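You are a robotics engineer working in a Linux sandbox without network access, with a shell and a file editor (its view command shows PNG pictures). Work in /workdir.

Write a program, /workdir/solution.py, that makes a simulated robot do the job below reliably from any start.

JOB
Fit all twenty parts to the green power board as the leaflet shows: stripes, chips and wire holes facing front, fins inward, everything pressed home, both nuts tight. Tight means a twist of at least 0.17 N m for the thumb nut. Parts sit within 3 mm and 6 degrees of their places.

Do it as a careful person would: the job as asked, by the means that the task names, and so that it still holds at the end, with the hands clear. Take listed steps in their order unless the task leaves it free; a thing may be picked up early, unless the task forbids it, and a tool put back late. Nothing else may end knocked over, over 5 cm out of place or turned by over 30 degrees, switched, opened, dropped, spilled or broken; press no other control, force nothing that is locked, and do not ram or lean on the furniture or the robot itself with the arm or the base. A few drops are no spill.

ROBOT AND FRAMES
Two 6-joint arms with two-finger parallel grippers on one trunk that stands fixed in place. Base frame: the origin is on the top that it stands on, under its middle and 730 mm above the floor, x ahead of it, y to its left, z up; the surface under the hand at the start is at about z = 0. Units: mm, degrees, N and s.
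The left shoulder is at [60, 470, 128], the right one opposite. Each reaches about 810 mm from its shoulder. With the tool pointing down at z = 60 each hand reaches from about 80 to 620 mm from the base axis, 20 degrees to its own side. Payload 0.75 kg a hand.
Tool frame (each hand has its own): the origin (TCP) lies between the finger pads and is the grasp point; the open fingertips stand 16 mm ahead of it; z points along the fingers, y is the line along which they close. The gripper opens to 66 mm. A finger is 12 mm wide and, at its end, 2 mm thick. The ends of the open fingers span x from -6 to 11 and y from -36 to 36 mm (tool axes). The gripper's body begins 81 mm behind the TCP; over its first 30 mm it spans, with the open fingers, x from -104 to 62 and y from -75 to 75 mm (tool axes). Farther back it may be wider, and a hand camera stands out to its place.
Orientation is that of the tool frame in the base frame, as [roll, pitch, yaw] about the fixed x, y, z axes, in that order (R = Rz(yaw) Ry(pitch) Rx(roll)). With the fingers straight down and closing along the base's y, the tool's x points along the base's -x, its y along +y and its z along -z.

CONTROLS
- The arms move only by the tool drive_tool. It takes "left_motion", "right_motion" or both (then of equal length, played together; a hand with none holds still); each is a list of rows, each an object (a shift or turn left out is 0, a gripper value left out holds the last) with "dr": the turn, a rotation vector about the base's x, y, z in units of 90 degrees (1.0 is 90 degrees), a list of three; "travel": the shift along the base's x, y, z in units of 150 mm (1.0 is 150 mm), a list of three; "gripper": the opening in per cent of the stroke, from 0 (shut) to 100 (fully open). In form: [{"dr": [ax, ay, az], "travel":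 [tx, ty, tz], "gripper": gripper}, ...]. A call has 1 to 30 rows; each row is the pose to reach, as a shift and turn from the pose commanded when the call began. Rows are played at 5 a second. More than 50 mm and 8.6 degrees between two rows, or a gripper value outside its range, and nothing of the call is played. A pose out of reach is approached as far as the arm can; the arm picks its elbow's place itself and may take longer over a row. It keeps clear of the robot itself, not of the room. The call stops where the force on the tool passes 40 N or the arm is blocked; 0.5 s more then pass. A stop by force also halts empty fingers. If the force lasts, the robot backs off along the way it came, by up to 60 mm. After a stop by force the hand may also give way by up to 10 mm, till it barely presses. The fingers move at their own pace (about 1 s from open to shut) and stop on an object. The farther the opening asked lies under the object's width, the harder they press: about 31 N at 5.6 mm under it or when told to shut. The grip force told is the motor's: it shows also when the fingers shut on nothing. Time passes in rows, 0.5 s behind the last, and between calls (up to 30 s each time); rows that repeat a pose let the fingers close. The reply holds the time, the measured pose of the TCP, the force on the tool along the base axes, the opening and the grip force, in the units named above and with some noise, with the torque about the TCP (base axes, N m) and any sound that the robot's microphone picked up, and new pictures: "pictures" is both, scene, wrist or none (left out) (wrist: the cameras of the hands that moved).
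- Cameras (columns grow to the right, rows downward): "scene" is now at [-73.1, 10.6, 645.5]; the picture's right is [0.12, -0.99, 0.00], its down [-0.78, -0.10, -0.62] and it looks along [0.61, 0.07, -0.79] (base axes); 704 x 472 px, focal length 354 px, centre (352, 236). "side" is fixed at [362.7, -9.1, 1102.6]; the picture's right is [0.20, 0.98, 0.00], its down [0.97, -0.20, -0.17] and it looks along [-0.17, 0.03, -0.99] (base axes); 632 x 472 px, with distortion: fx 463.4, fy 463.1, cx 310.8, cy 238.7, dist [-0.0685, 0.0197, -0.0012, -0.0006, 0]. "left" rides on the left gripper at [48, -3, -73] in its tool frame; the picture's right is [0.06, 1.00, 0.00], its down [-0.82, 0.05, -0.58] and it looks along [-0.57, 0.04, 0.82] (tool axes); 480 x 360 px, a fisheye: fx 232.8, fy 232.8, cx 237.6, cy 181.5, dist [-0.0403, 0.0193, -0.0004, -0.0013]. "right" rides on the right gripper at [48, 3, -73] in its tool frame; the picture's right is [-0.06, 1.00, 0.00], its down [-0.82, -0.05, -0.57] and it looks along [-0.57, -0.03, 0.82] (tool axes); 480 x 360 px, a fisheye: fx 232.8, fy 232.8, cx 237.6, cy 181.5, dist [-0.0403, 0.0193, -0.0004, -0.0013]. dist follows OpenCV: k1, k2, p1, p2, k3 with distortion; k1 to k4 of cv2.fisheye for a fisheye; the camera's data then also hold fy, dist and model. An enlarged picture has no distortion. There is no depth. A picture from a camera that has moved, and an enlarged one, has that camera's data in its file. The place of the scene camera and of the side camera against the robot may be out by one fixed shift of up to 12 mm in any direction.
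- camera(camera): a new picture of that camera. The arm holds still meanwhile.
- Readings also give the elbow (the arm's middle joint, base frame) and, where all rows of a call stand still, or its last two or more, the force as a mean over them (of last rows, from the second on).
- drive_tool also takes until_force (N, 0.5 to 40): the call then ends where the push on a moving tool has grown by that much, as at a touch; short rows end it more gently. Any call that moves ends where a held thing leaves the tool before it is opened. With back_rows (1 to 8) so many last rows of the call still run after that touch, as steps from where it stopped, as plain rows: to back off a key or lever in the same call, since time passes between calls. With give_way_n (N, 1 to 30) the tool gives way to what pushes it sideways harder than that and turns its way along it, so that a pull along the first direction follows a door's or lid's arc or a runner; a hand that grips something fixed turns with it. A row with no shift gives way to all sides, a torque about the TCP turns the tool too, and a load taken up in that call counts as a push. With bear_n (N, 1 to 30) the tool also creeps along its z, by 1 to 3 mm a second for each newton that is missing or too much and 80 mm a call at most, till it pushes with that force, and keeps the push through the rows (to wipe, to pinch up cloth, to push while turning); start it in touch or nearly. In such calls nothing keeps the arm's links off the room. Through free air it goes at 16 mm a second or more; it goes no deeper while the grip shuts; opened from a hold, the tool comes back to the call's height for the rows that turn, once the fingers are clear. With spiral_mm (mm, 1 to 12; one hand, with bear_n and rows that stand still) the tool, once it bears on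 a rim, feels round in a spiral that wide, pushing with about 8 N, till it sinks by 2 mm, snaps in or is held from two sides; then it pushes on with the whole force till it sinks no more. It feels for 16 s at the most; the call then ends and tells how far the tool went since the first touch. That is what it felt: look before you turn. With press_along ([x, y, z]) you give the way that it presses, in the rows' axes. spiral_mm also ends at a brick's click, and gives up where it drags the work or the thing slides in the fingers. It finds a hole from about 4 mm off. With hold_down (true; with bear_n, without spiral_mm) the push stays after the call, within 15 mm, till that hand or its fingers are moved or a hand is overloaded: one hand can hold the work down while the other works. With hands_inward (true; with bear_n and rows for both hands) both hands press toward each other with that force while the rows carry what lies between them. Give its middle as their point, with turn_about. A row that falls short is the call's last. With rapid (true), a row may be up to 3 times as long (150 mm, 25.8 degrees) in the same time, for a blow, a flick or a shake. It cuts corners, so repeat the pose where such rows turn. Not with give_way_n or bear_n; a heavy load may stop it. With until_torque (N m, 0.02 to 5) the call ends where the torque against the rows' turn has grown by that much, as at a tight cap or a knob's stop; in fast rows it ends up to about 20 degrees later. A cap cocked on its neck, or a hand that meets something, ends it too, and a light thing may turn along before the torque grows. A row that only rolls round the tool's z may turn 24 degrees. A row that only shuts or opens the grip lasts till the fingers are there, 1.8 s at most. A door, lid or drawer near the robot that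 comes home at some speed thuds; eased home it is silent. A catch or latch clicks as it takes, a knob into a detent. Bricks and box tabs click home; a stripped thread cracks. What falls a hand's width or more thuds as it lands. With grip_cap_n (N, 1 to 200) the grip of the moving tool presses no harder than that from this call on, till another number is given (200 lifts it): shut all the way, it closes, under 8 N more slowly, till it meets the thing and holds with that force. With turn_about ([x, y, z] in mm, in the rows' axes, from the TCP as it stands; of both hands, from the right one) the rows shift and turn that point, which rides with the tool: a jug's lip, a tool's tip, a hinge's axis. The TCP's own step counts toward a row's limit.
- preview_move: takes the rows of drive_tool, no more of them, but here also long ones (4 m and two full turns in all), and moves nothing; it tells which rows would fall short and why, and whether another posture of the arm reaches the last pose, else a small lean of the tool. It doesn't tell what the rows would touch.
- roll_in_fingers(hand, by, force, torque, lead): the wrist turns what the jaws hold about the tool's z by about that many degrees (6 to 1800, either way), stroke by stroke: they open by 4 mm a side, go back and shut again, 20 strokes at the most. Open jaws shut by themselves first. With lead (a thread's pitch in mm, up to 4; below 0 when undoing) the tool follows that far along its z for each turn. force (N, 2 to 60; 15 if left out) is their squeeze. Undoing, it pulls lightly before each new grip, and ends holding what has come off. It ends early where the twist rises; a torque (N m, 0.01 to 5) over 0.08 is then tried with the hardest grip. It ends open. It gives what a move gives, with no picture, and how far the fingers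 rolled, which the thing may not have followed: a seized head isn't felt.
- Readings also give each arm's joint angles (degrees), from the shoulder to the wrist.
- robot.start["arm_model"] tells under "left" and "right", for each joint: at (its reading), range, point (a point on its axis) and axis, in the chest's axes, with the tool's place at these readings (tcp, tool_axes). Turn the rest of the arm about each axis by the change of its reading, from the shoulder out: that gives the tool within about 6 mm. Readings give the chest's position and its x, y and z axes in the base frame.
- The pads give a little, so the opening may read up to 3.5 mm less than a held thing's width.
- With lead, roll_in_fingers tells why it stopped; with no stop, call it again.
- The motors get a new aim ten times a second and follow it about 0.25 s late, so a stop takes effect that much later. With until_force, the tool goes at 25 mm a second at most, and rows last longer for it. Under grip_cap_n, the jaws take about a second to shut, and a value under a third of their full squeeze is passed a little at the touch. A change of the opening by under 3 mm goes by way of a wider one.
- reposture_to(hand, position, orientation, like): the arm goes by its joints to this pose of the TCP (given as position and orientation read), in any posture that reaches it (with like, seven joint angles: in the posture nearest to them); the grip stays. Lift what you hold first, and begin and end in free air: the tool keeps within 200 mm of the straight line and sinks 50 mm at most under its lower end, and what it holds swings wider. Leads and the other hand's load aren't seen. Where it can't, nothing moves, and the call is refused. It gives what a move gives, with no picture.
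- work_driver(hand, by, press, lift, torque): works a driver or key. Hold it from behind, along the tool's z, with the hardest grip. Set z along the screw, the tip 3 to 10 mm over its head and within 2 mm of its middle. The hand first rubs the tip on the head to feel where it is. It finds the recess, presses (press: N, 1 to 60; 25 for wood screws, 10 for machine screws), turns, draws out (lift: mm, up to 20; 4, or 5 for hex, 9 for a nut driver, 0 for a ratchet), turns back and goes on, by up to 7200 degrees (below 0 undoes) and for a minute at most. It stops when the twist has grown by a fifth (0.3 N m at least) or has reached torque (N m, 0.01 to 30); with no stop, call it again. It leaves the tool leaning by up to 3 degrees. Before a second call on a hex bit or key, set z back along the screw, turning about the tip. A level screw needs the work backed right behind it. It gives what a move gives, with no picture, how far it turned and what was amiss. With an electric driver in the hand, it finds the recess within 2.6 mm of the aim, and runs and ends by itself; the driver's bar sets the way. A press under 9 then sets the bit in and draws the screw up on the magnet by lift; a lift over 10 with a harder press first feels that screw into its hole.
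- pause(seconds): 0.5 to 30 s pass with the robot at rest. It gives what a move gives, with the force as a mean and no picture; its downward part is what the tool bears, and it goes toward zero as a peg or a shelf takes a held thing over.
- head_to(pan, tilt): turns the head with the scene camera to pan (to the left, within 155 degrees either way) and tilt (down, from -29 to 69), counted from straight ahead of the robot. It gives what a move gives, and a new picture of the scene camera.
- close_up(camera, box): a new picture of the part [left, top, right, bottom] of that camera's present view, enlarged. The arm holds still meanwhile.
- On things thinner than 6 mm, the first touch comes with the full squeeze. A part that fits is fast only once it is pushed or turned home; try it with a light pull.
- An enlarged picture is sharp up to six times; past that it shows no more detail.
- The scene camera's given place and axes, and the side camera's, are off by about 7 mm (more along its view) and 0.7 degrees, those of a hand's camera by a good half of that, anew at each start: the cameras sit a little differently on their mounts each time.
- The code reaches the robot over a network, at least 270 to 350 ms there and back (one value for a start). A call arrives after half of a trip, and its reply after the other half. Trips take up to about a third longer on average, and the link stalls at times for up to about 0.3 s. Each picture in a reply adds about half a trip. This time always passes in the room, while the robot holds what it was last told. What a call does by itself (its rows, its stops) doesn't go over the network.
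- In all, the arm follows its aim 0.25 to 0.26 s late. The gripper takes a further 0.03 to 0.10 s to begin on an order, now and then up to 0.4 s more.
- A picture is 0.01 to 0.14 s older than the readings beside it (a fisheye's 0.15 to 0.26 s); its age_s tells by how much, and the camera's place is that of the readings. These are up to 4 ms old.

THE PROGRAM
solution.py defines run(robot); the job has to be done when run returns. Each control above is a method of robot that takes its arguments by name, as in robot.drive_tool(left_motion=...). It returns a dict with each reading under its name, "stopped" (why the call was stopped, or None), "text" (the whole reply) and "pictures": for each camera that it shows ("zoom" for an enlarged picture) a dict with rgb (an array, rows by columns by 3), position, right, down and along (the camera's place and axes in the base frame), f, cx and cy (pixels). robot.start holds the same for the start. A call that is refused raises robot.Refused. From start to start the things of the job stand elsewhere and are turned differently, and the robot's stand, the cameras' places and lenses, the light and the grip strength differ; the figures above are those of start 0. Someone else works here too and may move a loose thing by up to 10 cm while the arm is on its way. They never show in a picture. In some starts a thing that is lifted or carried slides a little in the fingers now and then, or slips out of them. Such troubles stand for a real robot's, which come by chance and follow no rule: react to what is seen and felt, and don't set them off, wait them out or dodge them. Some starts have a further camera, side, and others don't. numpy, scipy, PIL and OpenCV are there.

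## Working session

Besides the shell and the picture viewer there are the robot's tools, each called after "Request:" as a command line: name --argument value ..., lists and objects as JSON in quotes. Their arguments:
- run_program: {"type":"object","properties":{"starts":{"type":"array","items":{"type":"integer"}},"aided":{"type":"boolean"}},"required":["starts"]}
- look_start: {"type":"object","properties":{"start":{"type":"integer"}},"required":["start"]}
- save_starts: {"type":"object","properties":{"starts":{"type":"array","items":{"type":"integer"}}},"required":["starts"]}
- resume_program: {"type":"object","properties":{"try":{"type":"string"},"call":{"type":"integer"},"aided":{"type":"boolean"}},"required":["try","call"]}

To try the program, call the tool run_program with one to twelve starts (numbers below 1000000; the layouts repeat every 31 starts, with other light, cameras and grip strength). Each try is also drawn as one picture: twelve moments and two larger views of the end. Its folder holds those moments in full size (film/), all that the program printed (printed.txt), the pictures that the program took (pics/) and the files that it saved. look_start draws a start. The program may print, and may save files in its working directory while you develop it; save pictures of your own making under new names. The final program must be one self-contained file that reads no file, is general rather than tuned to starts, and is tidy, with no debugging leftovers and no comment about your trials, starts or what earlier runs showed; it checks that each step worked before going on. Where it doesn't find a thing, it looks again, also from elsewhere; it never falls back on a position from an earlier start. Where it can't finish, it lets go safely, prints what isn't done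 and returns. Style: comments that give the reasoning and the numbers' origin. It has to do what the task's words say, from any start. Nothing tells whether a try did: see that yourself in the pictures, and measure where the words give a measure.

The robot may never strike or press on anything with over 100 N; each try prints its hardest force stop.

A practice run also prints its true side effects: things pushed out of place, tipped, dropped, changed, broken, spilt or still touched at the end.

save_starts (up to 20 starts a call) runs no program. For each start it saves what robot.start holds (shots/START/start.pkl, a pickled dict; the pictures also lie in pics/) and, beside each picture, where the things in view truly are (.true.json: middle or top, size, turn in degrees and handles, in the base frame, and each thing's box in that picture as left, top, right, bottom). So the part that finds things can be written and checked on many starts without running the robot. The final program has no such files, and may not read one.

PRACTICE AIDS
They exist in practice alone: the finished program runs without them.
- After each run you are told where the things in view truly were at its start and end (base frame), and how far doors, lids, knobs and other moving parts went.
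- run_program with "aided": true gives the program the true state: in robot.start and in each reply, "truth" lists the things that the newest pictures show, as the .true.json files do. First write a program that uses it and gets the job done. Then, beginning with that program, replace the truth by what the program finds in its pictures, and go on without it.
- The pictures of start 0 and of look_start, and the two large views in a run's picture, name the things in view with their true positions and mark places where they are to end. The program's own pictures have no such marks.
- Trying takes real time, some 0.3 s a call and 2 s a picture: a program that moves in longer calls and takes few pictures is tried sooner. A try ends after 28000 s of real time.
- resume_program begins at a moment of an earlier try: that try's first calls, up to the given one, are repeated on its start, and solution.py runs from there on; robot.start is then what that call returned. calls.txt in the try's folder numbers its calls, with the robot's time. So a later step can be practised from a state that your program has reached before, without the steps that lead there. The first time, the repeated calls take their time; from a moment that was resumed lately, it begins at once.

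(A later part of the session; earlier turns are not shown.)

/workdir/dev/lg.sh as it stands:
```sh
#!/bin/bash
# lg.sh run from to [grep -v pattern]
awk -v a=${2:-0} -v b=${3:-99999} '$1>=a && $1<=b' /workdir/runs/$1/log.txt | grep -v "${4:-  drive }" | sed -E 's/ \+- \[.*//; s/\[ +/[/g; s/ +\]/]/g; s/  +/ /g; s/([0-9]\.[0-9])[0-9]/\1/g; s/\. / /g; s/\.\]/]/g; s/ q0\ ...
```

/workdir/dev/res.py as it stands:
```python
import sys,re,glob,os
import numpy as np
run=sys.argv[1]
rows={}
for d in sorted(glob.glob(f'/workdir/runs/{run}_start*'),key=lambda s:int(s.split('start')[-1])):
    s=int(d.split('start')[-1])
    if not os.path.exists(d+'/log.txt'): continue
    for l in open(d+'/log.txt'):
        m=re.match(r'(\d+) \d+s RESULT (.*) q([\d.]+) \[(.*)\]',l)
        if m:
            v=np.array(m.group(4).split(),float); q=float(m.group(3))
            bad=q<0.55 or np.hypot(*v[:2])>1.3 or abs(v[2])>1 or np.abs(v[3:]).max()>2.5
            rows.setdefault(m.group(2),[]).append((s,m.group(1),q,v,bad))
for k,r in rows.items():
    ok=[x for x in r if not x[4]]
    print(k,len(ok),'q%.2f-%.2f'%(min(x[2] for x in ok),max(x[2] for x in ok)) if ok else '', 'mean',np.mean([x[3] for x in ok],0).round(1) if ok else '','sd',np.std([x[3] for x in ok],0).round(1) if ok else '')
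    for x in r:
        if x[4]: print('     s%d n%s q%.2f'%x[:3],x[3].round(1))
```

Request:
run_program --starts '[31,32,33,34,35,36,37,38,39,40,41,42]'

```text
start 31: the program ran to its end; ended at 1097 s after 765 calls; force stops 0; side effects: none; picture: runs/028_start31/film.png
truly, at the start (base frame, mm): transistor heat sink middle [322.0, 416.0, 32.0], turned -77.0 degrees; transistor heat sink middle [351.0, 288.0, 32.0], turned -77.0 degrees; cooling fan middle [419.0, 298.0, 39.0], turned 13.0 degrees; clamp bar middle [393.0, 416.0, 19.0], turned -77.0 degrees; film capacitor middle [257.0, 431.0, 24.0], turned -77.0 degrees; film capacitor middle [272.0, 364.0, 24.0], turned -77.0 degrees; large transformer middle [357.0, -269.0, 33.0], turned -105.0 degrees; small transformer middle [250.0, -365.0, 24.0], turned -105.0 degrees; ring choke middle [333.0, -354.0, 31.0], turned -15.0 degrees; relay middle [187.0, -344.0, 22.0], turned -105.0 degrees; thumb nut middle [286.0, 301.0, 22.0], turned -77.0 degrees; thumb nut middle [299.0, 242.0, 22.0], turned -77.0 degrees; striped capacitor middle [197.0, 419.0, 34.0], turned -77.0 degrees; striped capacitor middle [211.0, 357.0, 34.0], turned 13.0 degrees; striped capacitor middle [224.0, 294.0, 34.0], turned 103.0 degrees; striped capacitor middle [238.0, 232.0, 34.0], turned -77.0 degrees
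truly, at the end (base frame, mm): transistor heat sink middle [436.0, 80.0, 40.0], turned -90.0 degrees; transistor heat sink middle [383.0, 80.0, 40.0], turned 90.0 degrees; cooling fan middle [411.0, 145.0, 47.0], turned 90.0 degrees; clamp bar middle [410.0, 80.0, 68.0], turned -90.0 degrees; film capacitor middle [338.0, 120.0, 32.0], turned -90.0 degrees; film capacitor middle [338.0, 62.0, 32.0], turned -90.0 degrees; large transformer middle [422.0, -16.0, 41.0], turned -90.0 degrees; small transformer middle [348.0, 4.0, 32.0], turned -90.0 degrees; ring choke middle [434.0, -89.0, 39.0], turned 91.0 degrees; relay middle [388.0, -89.0, 30.0], turned -90.0 degrees; thumb nut middle [410.0, 110.0, 81.0], turned -147.0 degrees; thumb nut middle [410.0, 50.0, 81.0], turned -148.0 degrees; striped capacitor middle [197.0, 419.0, 34.0], turned -77.0 degrees; striped capacitor middle [290.0, 93.0, 42.0], turned -90.0 degrees; striped capacitor middle [291.0, 51.0, 42.0], turned -90.0 degrees; striped capacitor middle [290.0, 9.0, 42.0], turned -90.0 degrees
TROUBLE 360 front heat sink lost from the fingers
TROUBLE 697 striped capacitor 4 no grip reaches it

start 32: the program ran to its end; ended at 1148 s after 760 calls; force stops 0; side effects: none; picture: runs/028_start32/film.png
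truly, at the start (base frame, mm): transistor heat sink middle [331.0, 484.0, 32.0], turned -89.0 degrees; transistor heat sink middle [333.0, 353.0, 32.0], turned -89.0 degrees; cooling fan middle [402.0, 349.0, 39.0], turned 1.0 degrees; clamp bar middle [401.0, 470.0, 19.0], turned -89.0 degrees; film capacitor middle [270.0, 513.0, 24.0], turned -89.0 degrees; film capacitor middle [271.0, 444.0, 24.0], turned -89.0 degrees; large transformer middle [451.0, -199.0, 33.0], turned -79.0 degrees; small transformer middle [397.0, -332.0, 24.0], turned -79.0 degrees; ring choke middle [467.0, -285.0, 31.0], turned 11.0 degrees; relay middle [332.0, -341.0, 22.0], turned -79.0 degrees; thumb nut middle [272.0, 379.0, 22.0], turned -89.0 degrees; thumb nut middle [273.0, 319.0, 22.0], turned -89.0 degrees; striped capacitor middle [209.0, 513.0, 34.0], turned -89.0 degrees; striped capacitor middle [210.0, 449.0, 34.0], turned 1.0 degrees; striped capacitor middle [211.0, 385.0, 34.0], turned 91.0 degrees; striped capacitor middle [212.0, 322.0, 34.0], turned -89.0 degrees
truly, at the end (base frame, mm): transistor heat sink middle [436.0, 130.0, 40.0], turned -90.0 degrees; transistor heat sink middle [384.0, 130.0, 40.0], turned 90.0 degrees; cooling fan middle [409.0, 195.0, 47.0], turned 90.0 degrees; clamp bar middle [410.0, 131.0, 68.0], turned -91.0 degrees; film capacitor middle [338.0, 170.0, 32.0], turned -90.0 degrees; film capacitor middle [338.0, 112.0, 32.0], turned -90.0 degrees; large transformer middle [422.0, 34.0, 41.0], turned -90.0 degrees; small transformer middle [348.0, 54.0, 32.0], turned -89.0 degrees; ring choke middle [434.0, -39.0, 39.0], turned 90.0 degrees; relay middle [388.0, -39.0, 30.0], turned -90.0 degrees; thumb nut middle [410.0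, 160.0, 81.0], turned 56.0 degrees; thumb nut middle [410.0, 100.0, 81.0], turned -158.0 degrees; striped capacitor middle [290.0, 185.0, 42.0], turned -90.0 degrees; striped capacitor middle [290.0, 143.0, 42.0], turned -90.0 degrees; striped capacitor middle [290.0, 101.0, 42.0], turned -90.0 degrees; striped capacitor middle [290.0, 59.0, 42.0], turned -90.0 degrees
TROUBLE 744 blue card its mat came along
TROUBLE 748 blue card not where it stood

start 33: the program ran to its end; ended at 1160 s after 769 calls; force stops 0; side effects: none; picture: runs/028_start33/film.png
truly, at the start (base frame, mm): transistor heat sink middle [342.0, 416.0, 32.0], turned -95.0 degrees; transistor heat sink middle [330.0, 286.0, 32.0], turned -95.0 degrees; cooling fan middle [399.0, 274.0, 39.0], turned -5.0 degrees; clamp bar middle [409.0, 395.0, 19.0], turned -95.0 degrees; film capacitor middle [284.0, 451.0, 24.0], turned -95.0 degrees; film capacitor middle [278.0, 382.0, 24.0], turned -95.0 degrees; large transformer middle [332.0, -285.0, 33.0], turned -100.0 degrees; small transformer middle [233.0, -390.0, 24.0], turned -100.0 degrees; ring choke middle [316.0, -372.0, 31.0], turned -10.0 degrees; relay middle [169.0, -375.0, 22.0], turned -100.0 degrees; thumb nut middle [272.0, 318.0, 22.0], turned -95.0 degrees; thumb nut middle [267.0, 258.0, 22.0], turned -95.0 degrees; striped capacitor middle [223.0, 457.0, 34.0], turned -95.0 degrees; striped capacitor middle [218.0, 393.0, 34.0], turned -5.0 degrees; striped capacitor middle [212.0, 330.0, 34.0], turned 85.0 degrees; striped capacitor middle [206.0, 267.0, 34.0], turned -95.0 degrees
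truly, at the end (base frame, mm): transistor heat sink middle [386.0, 80.0, 40.0], turned -90.0 degrees; transistor heat sink middle [333.0, 80.0, 40.0], turned 90.0 degrees; cooling fan middle [360.0, 145.0, 47.0], turned 90.0 degrees; clamp bar middle [361.0, 81.0, 68.0], turned -90.0 degrees; film capacitor middle [288.0, 120.0, 32.0], turned -90.0 degrees; film capacitor middle [288.0, 62.0, 32.0], turned -90.0 degrees; large transformer middle [372.0, -16.0, 41.0], turned -90.0 degrees; small transformer middle [298.0, 4.0, 32.0], turned -90.0 degrees; ring choke middle [384.0, -89.0, 39.0], turned 90.0 degrees; relay middle [170.0, -374.0, 22.0], turned -101.0 degrees; thumb nut middle [360.0, 110.0, 81.0], turned -176.0 degrees; thumb nut middle [360.0, 50.0, 81.0], turned -165.0 degrees; striped capacitor middle [240.0, 135.0, 42.0], turned -90.0 degrees; striped capacitor middle [241.0, 93.0, 42.0], turned -90.0 degrees; striped capacitor middle [240.0, 51.0, 42.0], turned -90.0 degrees; striped capacitor middle [240.0, 9.0, 42.0], turned -90.0 degrees
TROUBLE 61 relay no grip reaches it

start 34: the program ran to its end; ended at 986 s after 665 calls; force stops 0; side effects: none; picture: runs/028_start34/film.png
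truly, at the start (base frame, mm): transistor heat sink middle [362.0, 493.0, 32.0], turned -90.0 degrees; transistor heat sink middle [361.0, 362.0, 32.0], turned -90.0 degrees; cooling fan middle [430.0, 356.0, 39.0], turned 0.0 degrees; clamp bar middle [431.0, 477.0, 19.0], turned -90.0 degrees; film capacitor middle [301.0, 522.0, 24.0], turned -90.0 degrees; film capacitor middle [301.0, 453.0, 24.0], turned -90.0 degrees; large transformer middle [459.0, -242.0, 33.0], turned -101.0 degrees; small transformer middle [359.0, -345.0, 24.0], turned -101.0 degrees; ring choke middle [442.0, -328.0, 31.0], turned -11.0 degrees; relay middle [295.0, -328.0, 22.0], turned -101.0 degrees; thumb nut middle [301.0, 388.0, 22.0], turned -90.0 degrees; thumb nut middle [300.0, 328.0, 22.0], turned -90.0 degrees; striped capacitor middle [240.0, 523.0, 34.0], turned -90.0 degrees; striped capacitor middle [240.0, 460.0, 34.0], turned 0.0 degrees; striped capacitor middle [239.0, 396.0, 34.0], turned 90.0 degrees; striped capacitor middle [239.0, 332.0, 34.0], turned -90.0 degrees
truly, at the end (base frame, mm): transistor heat sink middle [437.0, 130.0, 40.0], turned -90.0 degrees; transistor heat sink middle [383.0, 130.0, 40.0], turned 90.0 degrees; cooling fan middle [409.0, 196.0, 47.0], turned 90.0 degrees; clamp bar middle [409.0, 130.0, 68.0], turned -90.0 degrees; film capacitor middle [338.0, 170.0, 32.0], turned -90.0 degrees; film capacitor middle [338.0, 112.0, 32.0], turned -90.0 degrees; large transformer middle [422.0, 34.0, 41.0], turned -90.0 degrees; small transformer middle [348.0, 54.0, 32.0], turned -90.0 degrees; ring choke middle [434.0, -39.0, 39.0], turned 90.0 degrees; relay middle [388.0, -39.0, 30.0], turned -90.0 degrees; thumb nut middle [410.0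, 160.0, 81.0], turned 166.0 degrees; thumb nut middle [356.0, 376.0, 22.0], turned -89.0 degrees; striped capacitor middle [291.0, 185.0, 42.0], turned -90.0 degrees; striped capacitor middle [290.0, 143.0, 42.0], turned -90.0 degrees; striped capacitor middle [289.0, 101.0, 42.0], turned -90.0 degrees; striped capacitor middle [291.0, 59.0, 42.0], turned -90.0 degrees
TROUBLE 381 right thumb nut not where it stood

start 35: the program ran to its end; ended at 1289 s after 868 calls; force stops 3, the hardest at 47 N; side effects: none; picture: runs/028_start35/film.png
truly, at the start (base frame, mm): transistor heat sink middle [332.0, 424.0, 32.0], turned -94.0 degrees; transistor heat sink middle [322.0, 294.0, 32.0], turned -94.0 degrees; cooling fan middle [391.0, 283.0, 39.0], turned -4.0 degrees; clamp bar middle [400.0, 403.0, 19.0], turned -94.0 degrees; film capacitor middle [274.0, 458.0, 24.0], turned -94.0 degrees; film capacitor middle [269.0, 389.0, 24.0], turned -94.0 degrees; large transformer middle [392.0, -245.0, 33.0], turned -87.0 degrees; small transformer middle [320.0, -369.0, 24.0], turned -87.0 degrees; ring choke middle [396.0, -333.0, 31.0], turned 3.0 degrees; relay middle [254.0, -369.0, 22.0], turned -87.0 degrees; thumb nut middle [264.0, 325.0, 22.0], turned -94.0 degrees; thumb nut middle [259.0, 265.0, 22.0], turned -94.0 degrees; striped capacitor middle [213.0, 464.0, 34.0], turned -94.0 degrees; striped capacitor middle [208.0, 400.0, 34.0], turned -4.0 degrees; striped capacitor middle [203.0, 337.0, 34.0], turned 86.0 degrees; striped capacitor middle [198.0, 273.0, 34.0], turned -94.0 degrees
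truly, at the end (base frame, mm): transistor heat sink middle [386.0, 80.0, 40.0], turned -90.0 degrees; transistor heat sink middle [333.0, 81.0, 40.0], turned 90.0 degrees; cooling fan middle [359.0, 145.0, 47.0], turned 90.0 degrees; clamp bar middle [359.0, 81.0, 68.0], turned -90.0 degrees; film capacitor middle [288.0, 120.0, 32.0], turned -90.0 degrees; film capacitor middle [288.0, 62.0, 32.0], turned -90.0 degrees; large transformer middle [372.0, -16.0, 41.0], turned -90.0 degrees; small transformer middle [298.0, 4.0, 32.0], turned -90.0 degrees; ring choke middle [384.0, -89.0, 39.0], turned 91.0 degrees; relay middle [338.0, -89.0, 30.0], turned -90.0 degrees; thumb nut middle [360.0, 110.0, 81.0], turned 177.0 degrees; thumb nut middle [441.0, -16.0, 11.0], turned -26.0 degrees; striped capacitor middle [240.0, 135.0, 42.0], turned -90.0 degrees; striped capacitor middle [240.0, 93.0, 42.0], turned -90.0 degrees; striped capacitor middle [240.0, 51.0, 42.0], turned -90.0 degrees; striped capacitor middle [240.0, 9.0, 43.0], turned -90.0 degrees
TROUBLE 554 right thumb nut would not screw down

start 36: the program ran to its end; ended at 1125 s after 740 calls; force stops 0; side effects: none; picture: runs/028_start36/film.png
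truly, at the start (base frame, mm): transistor heat sink middle [346.0, 451.0, 32.0], turned -96.0 degrees; transistor heat sink middle [333.0, 320.0, 32.0], turned -96.0 degrees; cooling fan middle [401.0, 308.0, 39.0], turned -6.0 degrees; clamp bar middle [413.0, 428.0, 19.0], turned -96.0 degrees; film capacitor middle [289.0, 485.0, 24.0], turned -96.0 degrees; film capacitor middle [282.0, 417.0, 24.0], turned -96.0 degrees; large transformer middle [470.0, -242.0, 33.0], turned -94.0 degrees; small transformer middle [383.0, -356.0, 24.0], turned -94.0 degrees; ring choke middle [463.0, -330.0, 31.0], turned -4.0 degrees; relay middle [317.0, -348.0, 22.0], turned -94.0 degrees; thumb nut middle [275.0, 353.0, 22.0], turned -96.0 degrees; thumb nut middle [269.0, 293.0, 22.0], turned -96.0 degrees; striped capacitor middle [228.0, 492.0, 34.0], turned -96.0 degrees; striped capacitor middle [221.0, 429.0, 34.0], turned -6.0 degrees; striped capacitor middle [215.0, 366.0, 34.0], turned 84.0 degrees; striped capacitor middle [209.0, 302.0, 34.0], turned -96.0 degrees
truly, at the end (base frame, mm): transistor heat sink middle [437.0, 130.0, 40.0], turned -90.0 degrees; transistor heat sink middle [383.0, 130.0, 40.0], turned 90.0 degrees; cooling fan middle [409.0, 194.0, 47.0], turned 90.0 degrees; clamp bar middle [411.0, 130.0, 68.0], turned -90.0 degrees; film capacitor middle [338.0, 170.0, 32.0], turned -90.0 degrees; film capacitor middle [338.0, 112.0, 32.0], turned -90.0 degrees; large transformer middle [465.0, -246.0, 39.0], turned -95.0 degrees; small transformer middle [348.0, 54.0, 32.0], turned -90.0 degrees; ring choke middle [441.0, -289.0, 34.0], turned -17.0 degrees; relay middle [388.0, -39.0, 30.0], turned -91.0 degrees; thumb nut middle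 [410.0, 160.0, 81.0], turned 158.0 degrees; thumb nut middle [410.0, 100.0, 81.0], turned 152.0 degrees; striped capacitor middle [291.0, 185.0, 42.0], turned -90.0 degrees; striped capacitor middle [290.0, 143.0, 42.0], turned -90.0 degrees; striped capacitor middle [290.0, 101.0, 42.0], turned -90.0 degrees; striped capacitor middle [290.0, 59.0, 42.0], turned -90.0 degrees
TROUBLE 213 ring choke lost from the fingers
TROUBLE 233 large transformer lost from the fingers

start 37: the program ran to its end; ended at 1281 s after 843 calls; force stops 0; side effects: none; picture: runs/028_start37/film.png
truly, at the start (base frame, mm): transistor heat sink middle [327.0, 418.0, 32.0], turned -89.0 degrees; transistor heat sink middle [329.0, 288.0, 32.0], turned -89.0 degrees; cooling fan middle [398.0, 283.0, 39.0], turned 1.0 degrees; clamp bar middle [396.0, 404.0, 19.0], turned -89.0 degrees; film capacitor middle [266.0, 447.0, 24.0], turned -89.0 degrees; film capacitor middle [267.0, 378.0, 24.0], turned -89.0 degrees; large transformer middle [405.0, -308.0, 33.0], turned -108.0 degrees; small transformer middle [294.0, -398.0, 24.0], turned -108.0 degrees; ring choke middle [378.0, -391.0, 31.0], turned -18.0 degrees; relay middle [232.0, -375.0, 22.0], turned -108.0 degrees; thumb nut middle [268.0, 313.0, 22.0], turned -89.0 degrees; thumb nut middle [269.0, 253.0, 22.0], turned -89.0 degrees; striped capacitor middle [204.0, 447.0, 34.0], turned -89.0 degrees; striped capacitor middle [205.0, 383.0, 34.0], turned 1.0 degrees; striped capacitor middle [206.0, 319.0, 34.0], turned 91.0 degrees; striped capacitor middle [207.0, 256.0, 34.0], turned -89.0 degrees
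truly, at the end (base frame, mm): transistor heat sink middle [387.0, 80.0, 40.0], turned -90.0 degrees; transistor heat sink middle [334.0, 80.0, 40.0], turned 90.0 degrees; cooling fan middle [361.0, 146.0, 47.0], turned 90.0 degrees; clamp bar middle [361.0, 81.0, 68.0], turned -90.0 degrees; film capacitor middle [288.0, 120.0, 32.0], turned -90.0 degrees; film capacitor middle [288.0, 62.0, 32.0], turned -90.0 degrees; large transformer middle [372.0, -16.0, 41.0], turned -89.0 degrees; small transformer middle [298.0, 5.0, 32.0], turned -90.0 degrees; ring choke middle [384.0, -89.0, 39.0], turned 90.0 degrees; relay middle [338.0, -89.0, 30.0], turned -90.0 degrees; thumb nut middle [360.0, 110.0, 81.0], turned 163.0 degrees; thumb nut middle [360.0, 50.0, 81.0], turned -163.0 degrees; striped capacitor middle [240.0, 135.0, 42.0], turned -90.0 degrees; striped capacitor middle [241.0, 93.0, 42.0], turned -90.0 degrees; striped capacitor middle [240.0, 51.0, 42.0], turned -90.0 degrees; striped capacitor middle [241.0, 9.0, 42.0], turned -90.0 degrees

start 38: the program ran to its end; ended at 1236 s after 847 calls; force stops 11, the hardest at 60 N; side effects: none; picture: runs/028_start38/film.png
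truly, at the start (base frame, mm): transistor heat sink middle [333.0, 425.0, 32.0], turned -92.0 degrees; transistor heat sink middle [328.0, 294.0, 32.0], turned -92.0 degrees; cooling fan middle [397.0, 286.0, 39.0], turned -2.0 degrees; clamp bar middle [401.0, 407.0, 19.0], turned -92.0 degrees; film capacitor middle [273.0, 456.0, 24.0], turned -92.0 degrees; film capacitor middle [271.0, 387.0, 24.0], turned -92.0 degrees; large transformer middle [374.0, -266.0, 33.0], turned -94.0 degrees; small transformer middle [289.0, -381.0, 24.0], turned -94.0 degrees; ring choke middle [369.0, -353.0, 31.0], turned -4.0 degrees; relay middle [223.0, -373.0, 22.0], turned -94.0 degrees; thumb nut middle [268.0, 323.0, 22.0], turned -92.0 degrees; thumb nut middle [266.0, 263.0, 22.0], turned -92.0 degrees; striped capacitor middle [212.0, 459.0, 34.0], turned -92.0 degrees; striped capacitor middle [210.0, 396.0, 34.0], turned -2.0 degrees; striped capacitor middle [207.0, 332.0, 34.0], turned 88.0 degrees; striped capacitor middle [205.0, 269.0, 34.0], turned -92.0 degrees
truly, at the end (base frame, mm): transistor heat sink middle [387.0, 80.0, 40.0], turned -90.0 degrees; transistor heat sink middle [334.0, 80.0, 40.0], turned 90.0 degrees; cooling fan middle [361.0, 145.0, 47.0], turned 90.0 degrees; clamp bar middle [360.0, 81.0, 68.0], turned -91.0 degrees; film capacitor middle [288.0, 120.0, 32.0], turned -90.0 degrees; film capacitor middle [288.0, 62.0, 32.0], turned -90.0 degrees; large transformer middle [372.0, -16.0, 41.0], turned -90.0 degrees; small transformer middle [298.0, 4.0, 32.0], turned -90.0 degrees; ring choke middle [384.0, -89.0, 39.0], turned 90.0 degrees; relay middle [338.0, -89.0, 30.0], turned -90.0 degrees; thumb nut middle [360.0,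 110.0, 81.0], turned 165.0 degrees; thumb nut middle [360.0, 50.0, 81.0], turned -167.0 degrees; striped capacitor middle [240.0, 135.0, 42.0], turned -90.0 degrees; striped capacitor middle [241.0, 93.0, 42.0], turned -90.0 degrees; striped capacitor middle [241.0, 50.0, 42.0], turned -90.0 degrees; striped capacitor middle [241.0, 9.0, 42.0], turned -90.0 degrees

start 39: the program ran to its end; ended at 1177 s after 806 calls; force stops 0; side effects: none; picture: runs/028_start39/film.png
truly, at the start (base frame, mm): transistor heat sink middle [353.0, 419.0, 32.0], turned -83.0 degrees; transistor heat sink middle [368.0, 288.0, 32.0], turned -83.0 degrees; cooling fan middle [437.0, 291.0, 39.0], turned 7.0 degrees; clamp bar middle [423.0, 411.0, 19.0], turned -83.0 degrees; film capacitor middle [289.0, 440.0, 24.0], turned -83.0 degrees; film capacitor middle [297.0, 372.0, 24.0], turned -83.0 degrees; large transformer middle [412.0, -281.0, 33.0], turned -75.0 degrees; small transformer middle [367.0, -417.0, 24.0], turned -75.0 degrees; ring choke middle [434.0, -366.0, 31.0], turned 15.0 degrees; relay middle [302.0, -430.0, 22.0], turned -75.0 degrees; thumb nut middle [305.0, 308.0, 22.0], turned -83.0 degrees; thumb nut middle [312.0, 248.0, 22.0], turned -83.0 degrees; striped capacitor middle [228.0, 434.0, 34.0], turned -83.0 degrees; striped capacitor middle [236.0, 371.0, 34.0], turned 7.0 degrees; striped capacitor middle [243.0, 308.0, 34.0], turned 97.0 degrees; striped capacitor middle [251.0, 244.0, 34.0], turned -83.0 degrees
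truly, at the end (base frame, mm): transistor heat sink middle [436.0, 81.0, 40.0], turned -90.0 degrees; transistor heat sink middle [383.0, 80.0, 40.0], turned 90.0 degrees; cooling fan middle [410.0, 146.0, 47.0], turned 90.0 degrees; clamp bar middle [409.0, 81.0, 68.0], turned -90.0 degrees; film capacitor middle [338.0, 120.0, 32.0], turned -90.0 degrees; film capacitor middle [337.0, 63.0, 32.0], turned -90.0 degrees; large transformer middle [422.0, -16.0, 41.0], turned -90.0 degrees; small transformer middle [348.0, 4.0, 32.0], turned -90.0 degrees; ring choke middle [434.0, -89.0, 39.0], turned 89.0 degrees; relay middle [388.0, -89.0, 30.0], turned -90.0 degrees; thumb nut middle [410.0, 110.0, 81.0], turned -169.0 degrees; thumb nut middle [435.0, 22.0, 30.0], turned -71.0 degrees; striped capacitor middle [290.0, 135.0, 42.0], turned -90.0 degrees; striped capacitor middle [290.0, 93.0, 42.0], turned -90.0 degrees; striped capacitor middle [291.0, 51.0, 42.0], turned -90.0 degrees; striped capacitor middle [290.0, 10.0, 42.0], turned -90.0 degrees
TROUBLE 532 right thumb nut would not screw down

start 40: the program ran to its end; ended at 1218 s after 797 calls; force stops 0; side effects: none; picture: runs/028_start40/film.png
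truly, at the start (base frame, mm): transistor heat sink middle [317.0, 404.0, 32.0], turned -84.0 degrees; transistor heat sink middle [331.0, 274.0, 32.0], turned -84.0 degrees; cooling fan middle [401.0, 276.0, 39.0], turned 6.0 degrees; clamp bar middle [388.0, 396.0, 19.0], turned -84.0 degrees; film capacitor middle [254.0, 426.0, 24.0], turned -84.0 degrees; film capacitor middle [261.0, 357.0, 24.0], turned -84.0 degrees; large transformer middle [367.0, -322.0, 33.0], turned -127.0 degrees; small transformer middle [233.0, -372.0, 24.0], turned -127.0 degrees; ring choke middle [315.0, -393.0, 31.0], turned -37.0 degrees; relay middle [182.0, -330.0, 22.0], turned -127.0 degrees; thumb nut middle [268.0, 293.0, 22.0], turned -84.0 degrees; thumb nut middle [275.0, 234.0, 22.0], turned -84.0 degrees; striped capacitor middle [193.0, 420.0, 34.0], turned -84.0 degrees; striped capacitor middle [200.0, 357.0, 34.0], turned 6.0 degrees; striped capacitor middle [207.0, 294.0, 34.0], turned 96.0 degrees; striped capacitor middle [214.0, 230.0, 34.0], turned -84.0 degrees
truly, at the end (base frame, mm): transistor heat sink middle [437.0, 80.0, 40.0], turned -90.0 degrees; transistor heat sink middle [383.0, 80.0, 40.0], turned 90.0 degrees; cooling fan middle [410.0, 145.0, 47.0], turned 90.0 degrees; clamp bar middle [410.0, 81.0, 68.0], turned -90.0 degrees; film capacitor middle [338.0, 120.0, 32.0], turned -90.0 degrees; film capacitor middle [338.0, 62.0, 32.0], turned -90.0 degrees; large transformer middle [422.0, -16.0, 41.0], turned -90.0 degrees; small transformer middle [348.0, 4.0, 32.0], turned -90.0 degrees; ring choke middle [434.0, -89.0, 39.0], turned 90.0 degrees; relay middle [388.0, -89.0, 30.0], turned -90.0 degrees; thumb nut middle [410.0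, 110.0, 81.0], turned -116.0 degrees; thumb nut middle [410.0, 50.0, 81.0], turned -147.0 degrees; striped capacitor middle [291.0, 135.0, 42.0], turned -90.0 degrees; striped capacitor middle [290.0, 93.0, 42.0], turned -90.0 degrees; striped capacitor middle [290.0, 51.0, 42.0], turned -90.0 degrees; striped capacitor middle [290.0, 9.0, 42.0], turned -90.0 degrees

start 41: the program crashed; ended at 378 s after 246 calls; force stops 0; side effects: none; picture: runs/028_start41/film.png
truly, at the start (base frame, mm): transistor heat sink middle [407.0, 474.0, 32.0], turned -94.0 degrees; transistor heat sink middle [397.0, 343.0, 32.0], turned -94.0 degrees; cooling fan middle [466.0, 333.0, 39.0], turned -4.0 degrees; clamp bar middle [475.0, 454.0, 19.0], turned -94.0 degrees; film capacitor middle [348.0, 507.0, 24.0], turned -94.0 degrees; film capacitor middle [343.0, 438.0, 24.0], turned -94.0 degrees; large transformer middle [319.0, -227.0, 33.0], turned -99.0 degrees; small transformer middle [223.0, -334.0, 24.0], turned -99.0 degrees; ring choke middle [305.0, -314.0, 31.0], turned -9.0 degrees; relay middle [159.0, -321.0, 22.0], turned -99.0 degrees; thumb nut middle [339.0, 374.0, 22.0], turned -94.0 degrees; thumb nut middle [335.0, 314.0, 22.0], turned -94.0 degrees; striped capacitor middle [287.0, 512.0, 34.0], turned -94.0 degrees; striped capacitor middle [283.0, 449.0, 34.0], turned -4.0 degrees; striped capacitor middle [278.0, 385.0, 34.0], turned 86.0 degrees; striped capacitor middle [274.0, 322.0, 34.0], turned -94.0 degrees
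truly, at the end (base frame, mm): transistor heat sink middle [407.0, 474.0, 32.0], turned -94.0 degrees; transistor heat sink middle [397.0, 343.0, 32.0], turned -94.0 degrees; cooling fan middle [466.0, 333.0, 39.0], turned -4.0 degrees; clamp bar middle [475.0, 454.0, 19.0], turned -94.0 degrees; film capacitor middle [338.0, 170.0, 32.0], turned -90.0 degrees; film capacitor middle [338.0, 112.0, 32.0], turned -90.0 degrees; large transformer middle [319.0, -227.0, 33.0], turned -99.0 degrees; small transformer middle [348.0, 54.0, 32.0], turned -90.0 degrees; ring choke middle [305.0, -314.0, 31.0], turned -9.0 degrees; relay middle [390.0, -37.0, 36.0], turned -90.0 degrees; thumb nut middle [339.0, 374.0, 22.0], turned -94.0 degrees; thumb nut middle [335.0, 314.0, 22.0], turned -94.0 degrees; striped capacitor middle [287.0, 512.0, 34.0], turned -94.0 degrees; striped capacitor middle [283.0, 449.0, 34.0], turned -4.0 degrees; striped capacitor middle [278.0, 385.0, 34.0], turned 86.0 degrees; striped capacitor middle [274.0, 322.0, 34.0], turned -94.0 degrees
TROUBLE 245 ring choke out of reach
Traceback (most recent call last):
  File "solution.py", line 1394, in run
    job.pick(part)
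    ~~~~~~~~^^^^^^
  File "solution.py", line 1197, in pick
    self.travel(arm, raised(part.T @ grip, over + 24), opening)
    ~~~~~~~~~~~^^^^^^^^^^^^^^^^^^^^^^^^^^^^^^^^^^^^^^^^^^^^^^^^
  File "solution.py", line 1097, in travel
    self.rise(arm, height)
    ~~~~~~~~~^^^^^^^^^^^^^
  File "solution.py", line 1093, in rise
    arm.move(raised(tool, short + 4), pace=25)
    ~~~~~~~~^^^^^^^^^^^^^^^^^^^^^^^^^^^^^^^^^^
  File "solution.py", line 813, in move
    q0, q1 = self.joints(), self.needed(T)
                            ~~~~~~~~~~~^^^
  File "solution.py", line 784, in needed
    raise Trouble('out of reach')
<run_path>.Trouble: out of reach

During handling of the above exception, another exception occurred:

Traceback (most recent call last):
  File "solution.py", line 1404, in run
    job.rise(arm)
    ~~~~~~~~^^^^^
  File "solution.py", line 1093, in rise
    arm.move(raised(tool, short + 4), pace=25)
    ~~~~~~~~^^^^^^^^^^^^^^^^^^^^^^^^^^^^^^^^^^
  File "solution.py", line 813, in move
    q0, q1 = self.joints(), self.needed(T)
                            ~~~~~~~~~~~^^^
  File "solution.py", line 784, in needed
    raise Trouble('out of reach')
<run_path>.Trouble: out of reach

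start 42: the program ran to its end; ended at 1171 s after 790 calls; force stops 0; side effects: none; picture: runs/028_start42/film.png
truly, at the start (base frame, mm): transistor heat sink middle [323.0, 436.0, 32.0], turned -90.0 degrees; transistor heat sink middle [323.0, 305.0, 32.0], turned -90.0 degrees; cooling fan middle [392.0, 300.0, 39.0], turned 0.0 degrees; clamp bar middle [392.0, 421.0, 19.0], turned -90.0 degrees; film capacitor middle [262.0, 465.0, 24.0], turned -90.0 degrees; film capacitor middle [262.0, 396.0, 24.0], turned -90.0 degrees; large transformer middle [336.0, -319.0, 33.0], turned -115.0 degrees; small transformer middle [215.0, -396.0, 24.0], turned -115.0 degrees; ring choke middle [300.0, -399.0, 31.0], turned -25.0 degrees; relay middle [157.0, -365.0, 22.0], turned -115.0 degrees; thumb nut middle [262.0, 332.0, 22.0], turned -90.0 degrees; thumb nut middle [262.0, 272.0, 22.0], turned -90.0 degrees; striped capacitor middle [201.0, 466.0, 34.0], turned -90.0 degrees; striped capacitor middle [201.0, 402.0, 34.0], turned 0.0 degrees; striped capacitor middle [201.0, 339.0, 34.0], turned 90.0 degrees; striped capacitor middle [201.0, 275.0, 34.0], turned -90.0 degrees
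truly, at the end (base frame, mm): transistor heat sink middle [386.0, 80.0, 40.0], turned -90.0 degrees; transistor heat sink middle [333.0, 80.0, 40.0], turned 90.0 degrees; cooling fan middle [360.0, 145.0, 47.0], turned 90.0 degrees; clamp bar middle [360.0, 79.0, 68.0], turned -90.0 degrees; film capacitor middle [288.0, 120.0, 32.0], turned -90.0 degrees; film capacitor middle [288.0, 62.0, 32.0], turned -90.0 degrees; large transformer middle [372.0, -16.0, 41.0], turned -90.0 degrees; small transformer middle [298.0, 4.0, 32.0], turned -90.0 degrees; ring choke middle [384.0, -89.0, 39.0], turned 90.0 degrees; relay middle [338.0, -89.0, 30.0], turned -90.0 degrees; thumb nut middle [360.0, 110.0, 81.0], turned -101.0 degrees; thumb nut middle [360.0, 50.0, 81.0], turned -97.0 degrees; striped capacitor middle [240.0, 135.0, 42.0], turned -90.0 degrees; striped capacitor middle [240.0, 93.0, 42.0], turned -90.0 degrees; striped capacitor middle [240.0, 51.0, 42.0], turned -90.0 degrees; striped capacitor middle [241.0, 9.0, 42.0], turned -90.0 degrees
```

```bash
cd /workdir; python dev/res.py 028 | grep -v "^ " | cut -c1-130; python dev/res.py 028 | grep -B1 "^ " | grep -v "^--" | awk '/^ /{print} !/^ /{print $1,$2,$3}' | paste -sd' ' | fold -w 200; echo; W=160 dev/lg.sh 028_start41 20 80 "moved\|fit bear\|fit search"
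```

```text
relay 3 q0.91-0.94 mean [-0.1 -0.1 -0.9  0.6  0.5 -0.4] sd [0.1 0.1 0.1 0.3 1.6 0.4]
small transformer 7 q0.85-0.93 mean [-0.   0.2  0.5  0.1 -0.7  0.1] sd [0.3 0.2 0.3 0.5 0.3 0.4]
right film capacitor 12 q0.76-1.00 mean [-0.3  0.2 -0.1 -0.2  0.6 -0.1] sd [0.3 0.3 0.2 0.2 0.8 0.2]
left film capacitor 11 q0.86-1.00 mean [-0.1  0.2  0.1  0.1  0.1 -0.1] sd [0.2 0.2 0.3 0.5 0.1 0.2]
terminal block 7 q0.98-1.00 mean [-0.3  0.1  0.7 -0.4 -1.2 -0.3] sd [0.1 0.1 0.2 0.1 0.4 0.2]
fuse 5 q0.73-0.85 mean [-0.   0.   0.4  0.5  0.  -0.4] sd [0.1 0.3 0.3 0.7 0.  0.3]
ring choke 5 q0.80-0.89 mean [ 0.3 -0.3  0.6 -0.  -0.6  0.2] sd [0.4 0.4 0.3 0.5 0.4 0.4]
large transformer 10 q0.82-0.93 mean [-0.1 -0.   0.1 -0.2  0.1  0.1] sd [0.4 0.3 0.3 0.6 0.2 0.2]
fan 11 q0.92-0.96 mean [ 0.   0.2  0.1  0.2 -0.   0.1] sd [0.2 0.3 0.2 0.2 0.5 0.3]
rear heat sink 7 q0.88-0.97 mean [-0.5  0.3  0.8  0.2  0.3 -0. ] sd [0.1 0.6 0.1 0.5 0.3 0.1]
clamp bar 11 q0.88-1.00 mean [-0.2  0.1 -0.3 -0.2 -0.   0. ] sd [0.4 0.6 0.2 0.2 0.3 0.1]
right thumb nut 8 q0.87-0.95 mean [ 0.3  0.1  0.3 -0.1  0.5 -0. ] sd [0.2 0.2 0.4 0.6 0.5 0.1]
left thumb nut 9 q0.85-0.95 mean [ 0.2  0.  -0.1  0.3  0.4  0. ] sd [0.1 0.2 0.6 0.8 0.4 0.1]
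striped capacitor 1 9 q0.92-0.98 mean [ 0.3  0.   0.6 -0.1  0.1 -0.2] sd [0.2 0.  0.3 0.5 0.4 0.3]
striped capacitor 2 5 q0.91-0.99 mean [ 0.3  0.   0.7  0.2 -0.3 -0.1] sd [0.1 0.  0.1 0.6 0.3 0.3]
striped capacitor 3 10 q0.91-0.98 mean [ 0.3 -0.   0.6 -0.  -0.2 -0.3] sd [0.1 0.1 0.2 0.3 0.3 0.3]
red card 8 q0.92-0.99 mean [ 0.2 -0.  -0.3  0.5 -0.5  0.3] sd [0.2 0.1 0.5 0.4 0.9 0.4]
blue card 10 q0.87-0.98 mean [ 0.4  0.1  0.1  0.  -0.9  0.1] sd [0.2 0.1 0.5 0.5 0.8 0.5]
front heat sink 6 q0.93-0.98 mean [-0.1 -0.3  0.5 -0.3  0.5 -0. ] sd [0.1 0.3 0.1 0.2 0.2 0.1]
striped capacitor 4 5 q0.92-0.98 mean [ 0.1  0.   0.9  0.   0.6 -0.2] sd [0.2 0.1 0.2 0.2 0.4 0.3]
relay 3 q0.91-0.94      s34 n54 q0.91 [-0.2 -0.  -2.2  0.8  1.6 -0. ]      s35 n59 q0.97 [-0.1 -0.  -1.5  0.8  1.2  0.2]      s36 n54 q0.81 [-0.   0.  -1.3  0.3  1.  -0.8]      s37 n62 q0.88 [-0.4 -0.
2 -0.4  0.8  2.7  0.4]      s39 n59 q0.91 [-0.1 -0.2 -1.8  1.1  1.3  0.5]      s40 n60 q0.87 [-0.4  0.1 -0.8  0.3  3.4  0.2]      s41 n62 q0.59 [ 0.3 -0.2  0.4  2.1  2.7 -1.1]      s42 n64 q0.94 [ 0.1
 -0.  -1.8 -0.8  0.7  0.7] small transformer 7      s31 n88 q0.87 [ 0.2 -0.   1.2  0.5  1.8 -0.3]      s33 n100 q0.85 [-0.2  0.1  1.2  1.5 -1.2  0.4]      s39 n89 q0.87 [-0.2  0.2  1.4 -0.9 -0.4 -0.4]
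      s41 n94 q0.91 [ 0.4  0.   1.8 -1.2  0.4  0. ]      s42 n95 q0.89 [-0.1 -0.2  1.9  0.4 -0.4  0.2] left film capacitor      s32 n150 q0.99 [ 0.1  0.   1.1 -0.1 -0.1 -0. ] terminal block 7      s31
 n179 q1.00 [-0.5  0.2  1.4 -0.2 -2.7 -0.6]      s35 n188 q0.99 [-0.2 -0.2  1.2  0.6 -0.7  0.2]      s39 n184 q0.99 [-0.3  0.2  1.2 -0.6 -1.8 -0.1]      s41 n188 q0.99 [-0.3 -0.2  1.5  0.4 -1.1 -0. ] 
     s42 n187 q1.00 [-0.3 -0.1  1.5  0.1 -1.  -0.2] fuse 5 q0.73-0.85      s32 n206 q0.72 [-0.1  0.3  1.2 -0.6  0.  -0.4]      s34 n197 q0.69 [ 0.   0.2  1.7 -0.3 -0.   0. ]      s36 n199 q0.77 [-0.1 
 0.1  1.  -0.4  0.  -0.4]      s37 n230 q0.75 [-0.1  0.4  1.1 -0.4 -0.  -0.6]      s38 n206 q0.81 [-0.1  0.5  1.2 -0.6 -0.   0.6]      s39 n212 q0.66 [-0.1 -0.1  1.9  0.3  0.  -0.3]      s42 n214 q0.8
5 [-0.2  0.2  1.5 -0.4 -0.   0.5] ring choke 5      s31 n236 q0.78 [-0.7 -0.4  1.6  0.6  1.   1.4]      s34 n226 q0.81 [ 0.2 -0.5  1.2  1.4  0.5  0.7]      s38 n234 q0.90 [-0.6  0.2  1.2  0.3  0.5  0.
6]      s39 n242 q0.78 [ 0.6  0.2  1.6  0.3 -0.6 -0.9]      s42 n242 q0.88 [-0.5 -0.8  1.5 -0.6  0.9  0.3] rear heat sink      s34 n318 q0.94 [-0.6  0.6  2.   0.8  1.   0. ]      s37 n360 q0.96 [-0.6 
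 0.4  1.6  0.8  1.2  0.1]      s38 n328 q0.94 [-0.4 -0.4  1.5 -1.1  0.8  0.1]      s40 n346 q0.97 [-0.5  0.2  1.1  0.6  0.8 -0.1] left thumb nut      s39 n624 q0.94 [ 0.2 -0.3  1.7  0.3  0.2 -0. ]    
  s42 n576 q0.97 [ 0.1 -0.3  1.2 -0.1  0.3 -0.1] striped capacitor 1      s32 n593 q0.91 [ 0.3 -0.1  1.  -0.6 -0.4 -0.8]      s35 n698 q0.98 [ 0.5  0.1  1.3  0.2 -0.2 -0.1] striped capacitor 2      s3
1 n625 q0.89 [ 0.4  0.1 -1.5  0.2 -0.1  0.2]      s34 n545 q0.92 [ 0.2 -0.2  1.3 -0.4 -0.7 -0.2]      s37 n685 q0.87 [ 0.1 -0.1 -1.7  0.7 -0.4  0.6]      s39 n685 q0.87 [ 0.3  0.1 -1.6  0.4 -0.5  0.2]
      s40 n641 q0.85 [ 0.2 -0.  -1.7  0.5 -0.7  0.5]      s42 n639 q0.93 [ 0.1 -0.  -1.6  0.3  0.  -0. ] striped capacitor 3      s33 n673 q0.92 [ 0.4  0.2  1.4  0.7  0.  -0.6] red card 8      s31 n73
2 q0.85 [ 0.1 -0.1 -1.3  0.6 -0.6  0.4]      s36 n705 q0.93 [-0.1  0.1 -1.5 -2.   1.   1.4]      s40 n759 q0.96 [-0.2  0.2  1.2 -1.4  0.1  0.1] front heat sink      s32 n358 q0.84 [-0.7 -0.7  1.3 -0.8
 -0.1 -0.1]      s34 n348 q0.94 [-0.3 -0.7  1.8 -0.7  0.4  0.1]      s37 n394 q0.94 [-0.6 -0.2  1.3 -0.8 -0.  -0.2]      s38 n359 q0.96 [-0.5 -0.3  1.4 -0.7  0.1 -0.2] striped capacitor 4      s32 n69
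9 q0.90 [ 0.2  0.2  1.1  0.2  0.  -0.2]      s33 n703 q0.90 [ 0.6 -0.1 -1.8  0.8  0.2 -1.1]      s34 n600 q0.81 [ 0.1  0.  -1.2  0.5  2.2 -0.8]      s36 n673 q0.94 [ 0.7 -0.  -1.3  0.1 -0.2 -0.7]     
 s38 n784 q0.88 [-0.   0.1 -0.7 -0.2  2.5 -0.3]

23 27s drive r 18 [296.0, 13.6, 179.3] F [-7.3, -15.3, -6.3] o 65.9 0.2 
25 31s drive r 11 [206.6, -265.3, 153.9] F [2.9, 4.4, 2.0] o 65.9 0.0 
31 31s GRIP relay (90, 0, 8.0, 60)
32 38s drive r 16 [163.7, -315.1, 124.2] F [3.6, 4.1, 2.5] o 34.0 0.0 
33 40s drive r 4 [160.7, -317.4, 73.5] F [0.8, -0.7, 3.8] o 34.0 0.1 
34 40s fit part q.9 55 [-0.0 -0.0 -0.0 0 -0.0 -0.0] 
35 42s drive r 5 [156.9, -304.2, 52.8] F [0.8, 0.1, 5.0] o 34.0 0.1 
36 44s drive r 2 [157.1, -305.7, 51.0] F [1.0, -0.5, 3.9] o 34.0 0.1 
37 45s drive r 2 [155.2, -305.1, 49.4] F [0.3, 0.0, 3.8] o 34.0 0.1 
38 45s fit part q.8 70 [-0.0 0.0 -0.1 -0.0 0.0 0.1] 
39 47s drive r 3 [156.5, -305.3, 38.7] F [0.7, -0.5, 4.0] o 34.0 0.2 
40 49s drive r 1 [156.3, -305.3, 37.6] F [1.5, 1.5, 11.7] o 18.9 29.6 
40 49s shut [0.7 0 1.2 0 -0.2 -0] width 20 18.9
41 51s drive r 6 [155.7, -305.8, 61.2] F [-0.3, 1.0, -6.4] o 18.9 30.1 
42 51s fit stayed q.8 434 [-0.1 -0.3 -0.9 0.2 -0.1 0.2] 
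43 53s drive r 5 [156.5, -308.8, 129.7] F [-0.3, 1.6, -4.8] o 18.9 30.4 
44 57s drive r 13 [376.8, -18.6, 130.2] F [-8.8, -11.3, -4.4] o 18.9 29.8 
45 59s drive r 5 [374.0, -20.6, 70.1] F [3.6, 4.6, 2.4] o 18.9 30.0 
47 59s fit part q.9 140 [-0.1 -0.0 1.1 -0.0 0.4 0.2] 
47 59s hold [-0.9 -0.0 -0.0 -0.0 0.6 0.2]
48 62s drive r 4 [383.7, -21.9, 62.4] F [3.9, 5.5, 0.7] o 18.9 30.1 
50 62s fit part q.9 143 [-0 -0.0 0.0 0.0 0.0 0.1] 
50 62s hold [-0.9 -0.0 -0.0 -0.0 0.7 0.4]
51 64s drive r 2 [385.0, -24.3, 56.8] F [2.7, 5.2, 2.0] o 18.9 30.5 
52 66s drive r 2 [385.9, -24.6, 59.4] F [-7.0, -8.7, -2.1] o 18.9 29.8 
53 67s drive r 2 [384.8, -23.7, 59.3] F [-4.5, -6.3, -0.8] o 18.9 30.6 
54 68s drive r 2 [385.6, -23.0, 59.8] F [-3.3, -3.4, 0.1] o 18.9 29.9 
55 70s drive r 3 [386.2, -22.7, 52.0] F [1.4, 2.6, 2.9] o 18.9 30.1 
55 70s sink [0.7 0.7 2.9 0.2 -0.0 -0.0] [1.4 2.6 2.9]
56 71s drive r 3 [386.4, -22.5, 51.8] F [3.0, 5.4, 15.4] o 18.9 30.0 
56 71s sink [1.1 1.0 2.6 0.5 -0.2 -0.1] [3 5.4 15.4]
57 73s drive r 5 [386.4, -22.3, 51.9] F [-3.9, -6.1, 12.3] o 18.9 29.4 
57 73s pressed 6 [1.3 1.3 2.6 0.7 -0.3 -0.1] [-3.6 -5.3 12.5] 
58 75s drive r 6 [386.6, -22.2, 52.3] F [-2.6, -4.2, -1.6] o 18.9 30.4 
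59 75s fit part q.5 56 [0.1 -0.3 0.0 -0.2 1.9 0.6] 
59 75s SITS relay q.5 [0.1 -0.3 0.0 -0.2 1.9 0.6]
60 77s drive r 1 [386.7, -22.2, 52.5] F [1.8, 3.7, 0.0] o 27.9 0.1 
61 79s drive r 4 [387.4, -21.4, 68.4] F [-1.0, 0.3, -4.9] o 27.9 0.1 
62 79s fit part q.5 68 [0.3 -0.2 0.4 2.0 2.7 -1.0] 
62 79s RESULT relay q.5 [0.3 -0.2 0.4 2.0 2.7 -1.0]
63 79s GRIP small transformer (180, -22, 9.1, 51)
64 82s drive r 4 [389.5, -18.2, 132.0] F [-8.7, -12.1, -3.1] o 27.9 0.1 
65 86s drive r 17 [211.4, -318.5, 123.9] F [4.3, 5.2, 0.1] o 40.9 0.1 
66 88s drive r 4 [211.5, -318.0, 76.4] F [-0.1, 1.1, 3.7] o 40.9 0.0 
67 88s fit part q.9 151 [-0.0 -0.1 0.1 0.0 0.0 0.1] 
68 91s drive r 4 [208.2, -316.9, 53.1] F [0.5, 0.8, 4.2] o 40.9 0.0 
69 91s fit part q.9 184 [-0.0 0.1 -0.0 0.0 0.0 -0.0] 
70 93s drive r 3 [204.5, -315.6, 40.4] F [1.1, 0.1, 4.0] o 40.9 0.1 
71 94s drive r 2 [204.1, -316.4, 39.8] F [3.0, 5.8, -4.0] o 40.9 0.0 
72 96s drive r 2 [204.7, -317.8, 40.3] F [-0.2, 2.6, -3.5] o 40.9 0.0 
73 97s drive r 1 [205.0, -316.9, 41.2] F [2.2, 2.2, 0.0] o 25.9 30.1 
73 97s shut [-0.2 0 -0.8 -0 0.0 0] width 27 25.9
74 99s drive r 6 [205.3, -317.8, 66.5] F [1.2, 0.3, -5.7] o 25.9 29.9 
75 99s fit stayed q.8 521 [0.5 -0.0 0.0 -0.1 -0.1 0.1] 
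76 102s drive r 5 [207.5, -319.5, 137.7] F [-0.3, 2.1, -4.3] o 25.9 29.9 
77 105s drive r 14 [324.0, 75.4, 137.4] F [-5.6, -17.3, -4.8] o 25.9 29.8 
78 107s drive r 5 [323.9, 75.3, 80.6] F [5.5, 17.3, 0.7] o 25.9 30.3 
80 107s fit part q.8 445 [-0.2 -0.1 0.0 -0.1 0.1 0.0] 
80 107s hold [0.0 -0.0 0.9 -0.1 0.0 0.0]
```

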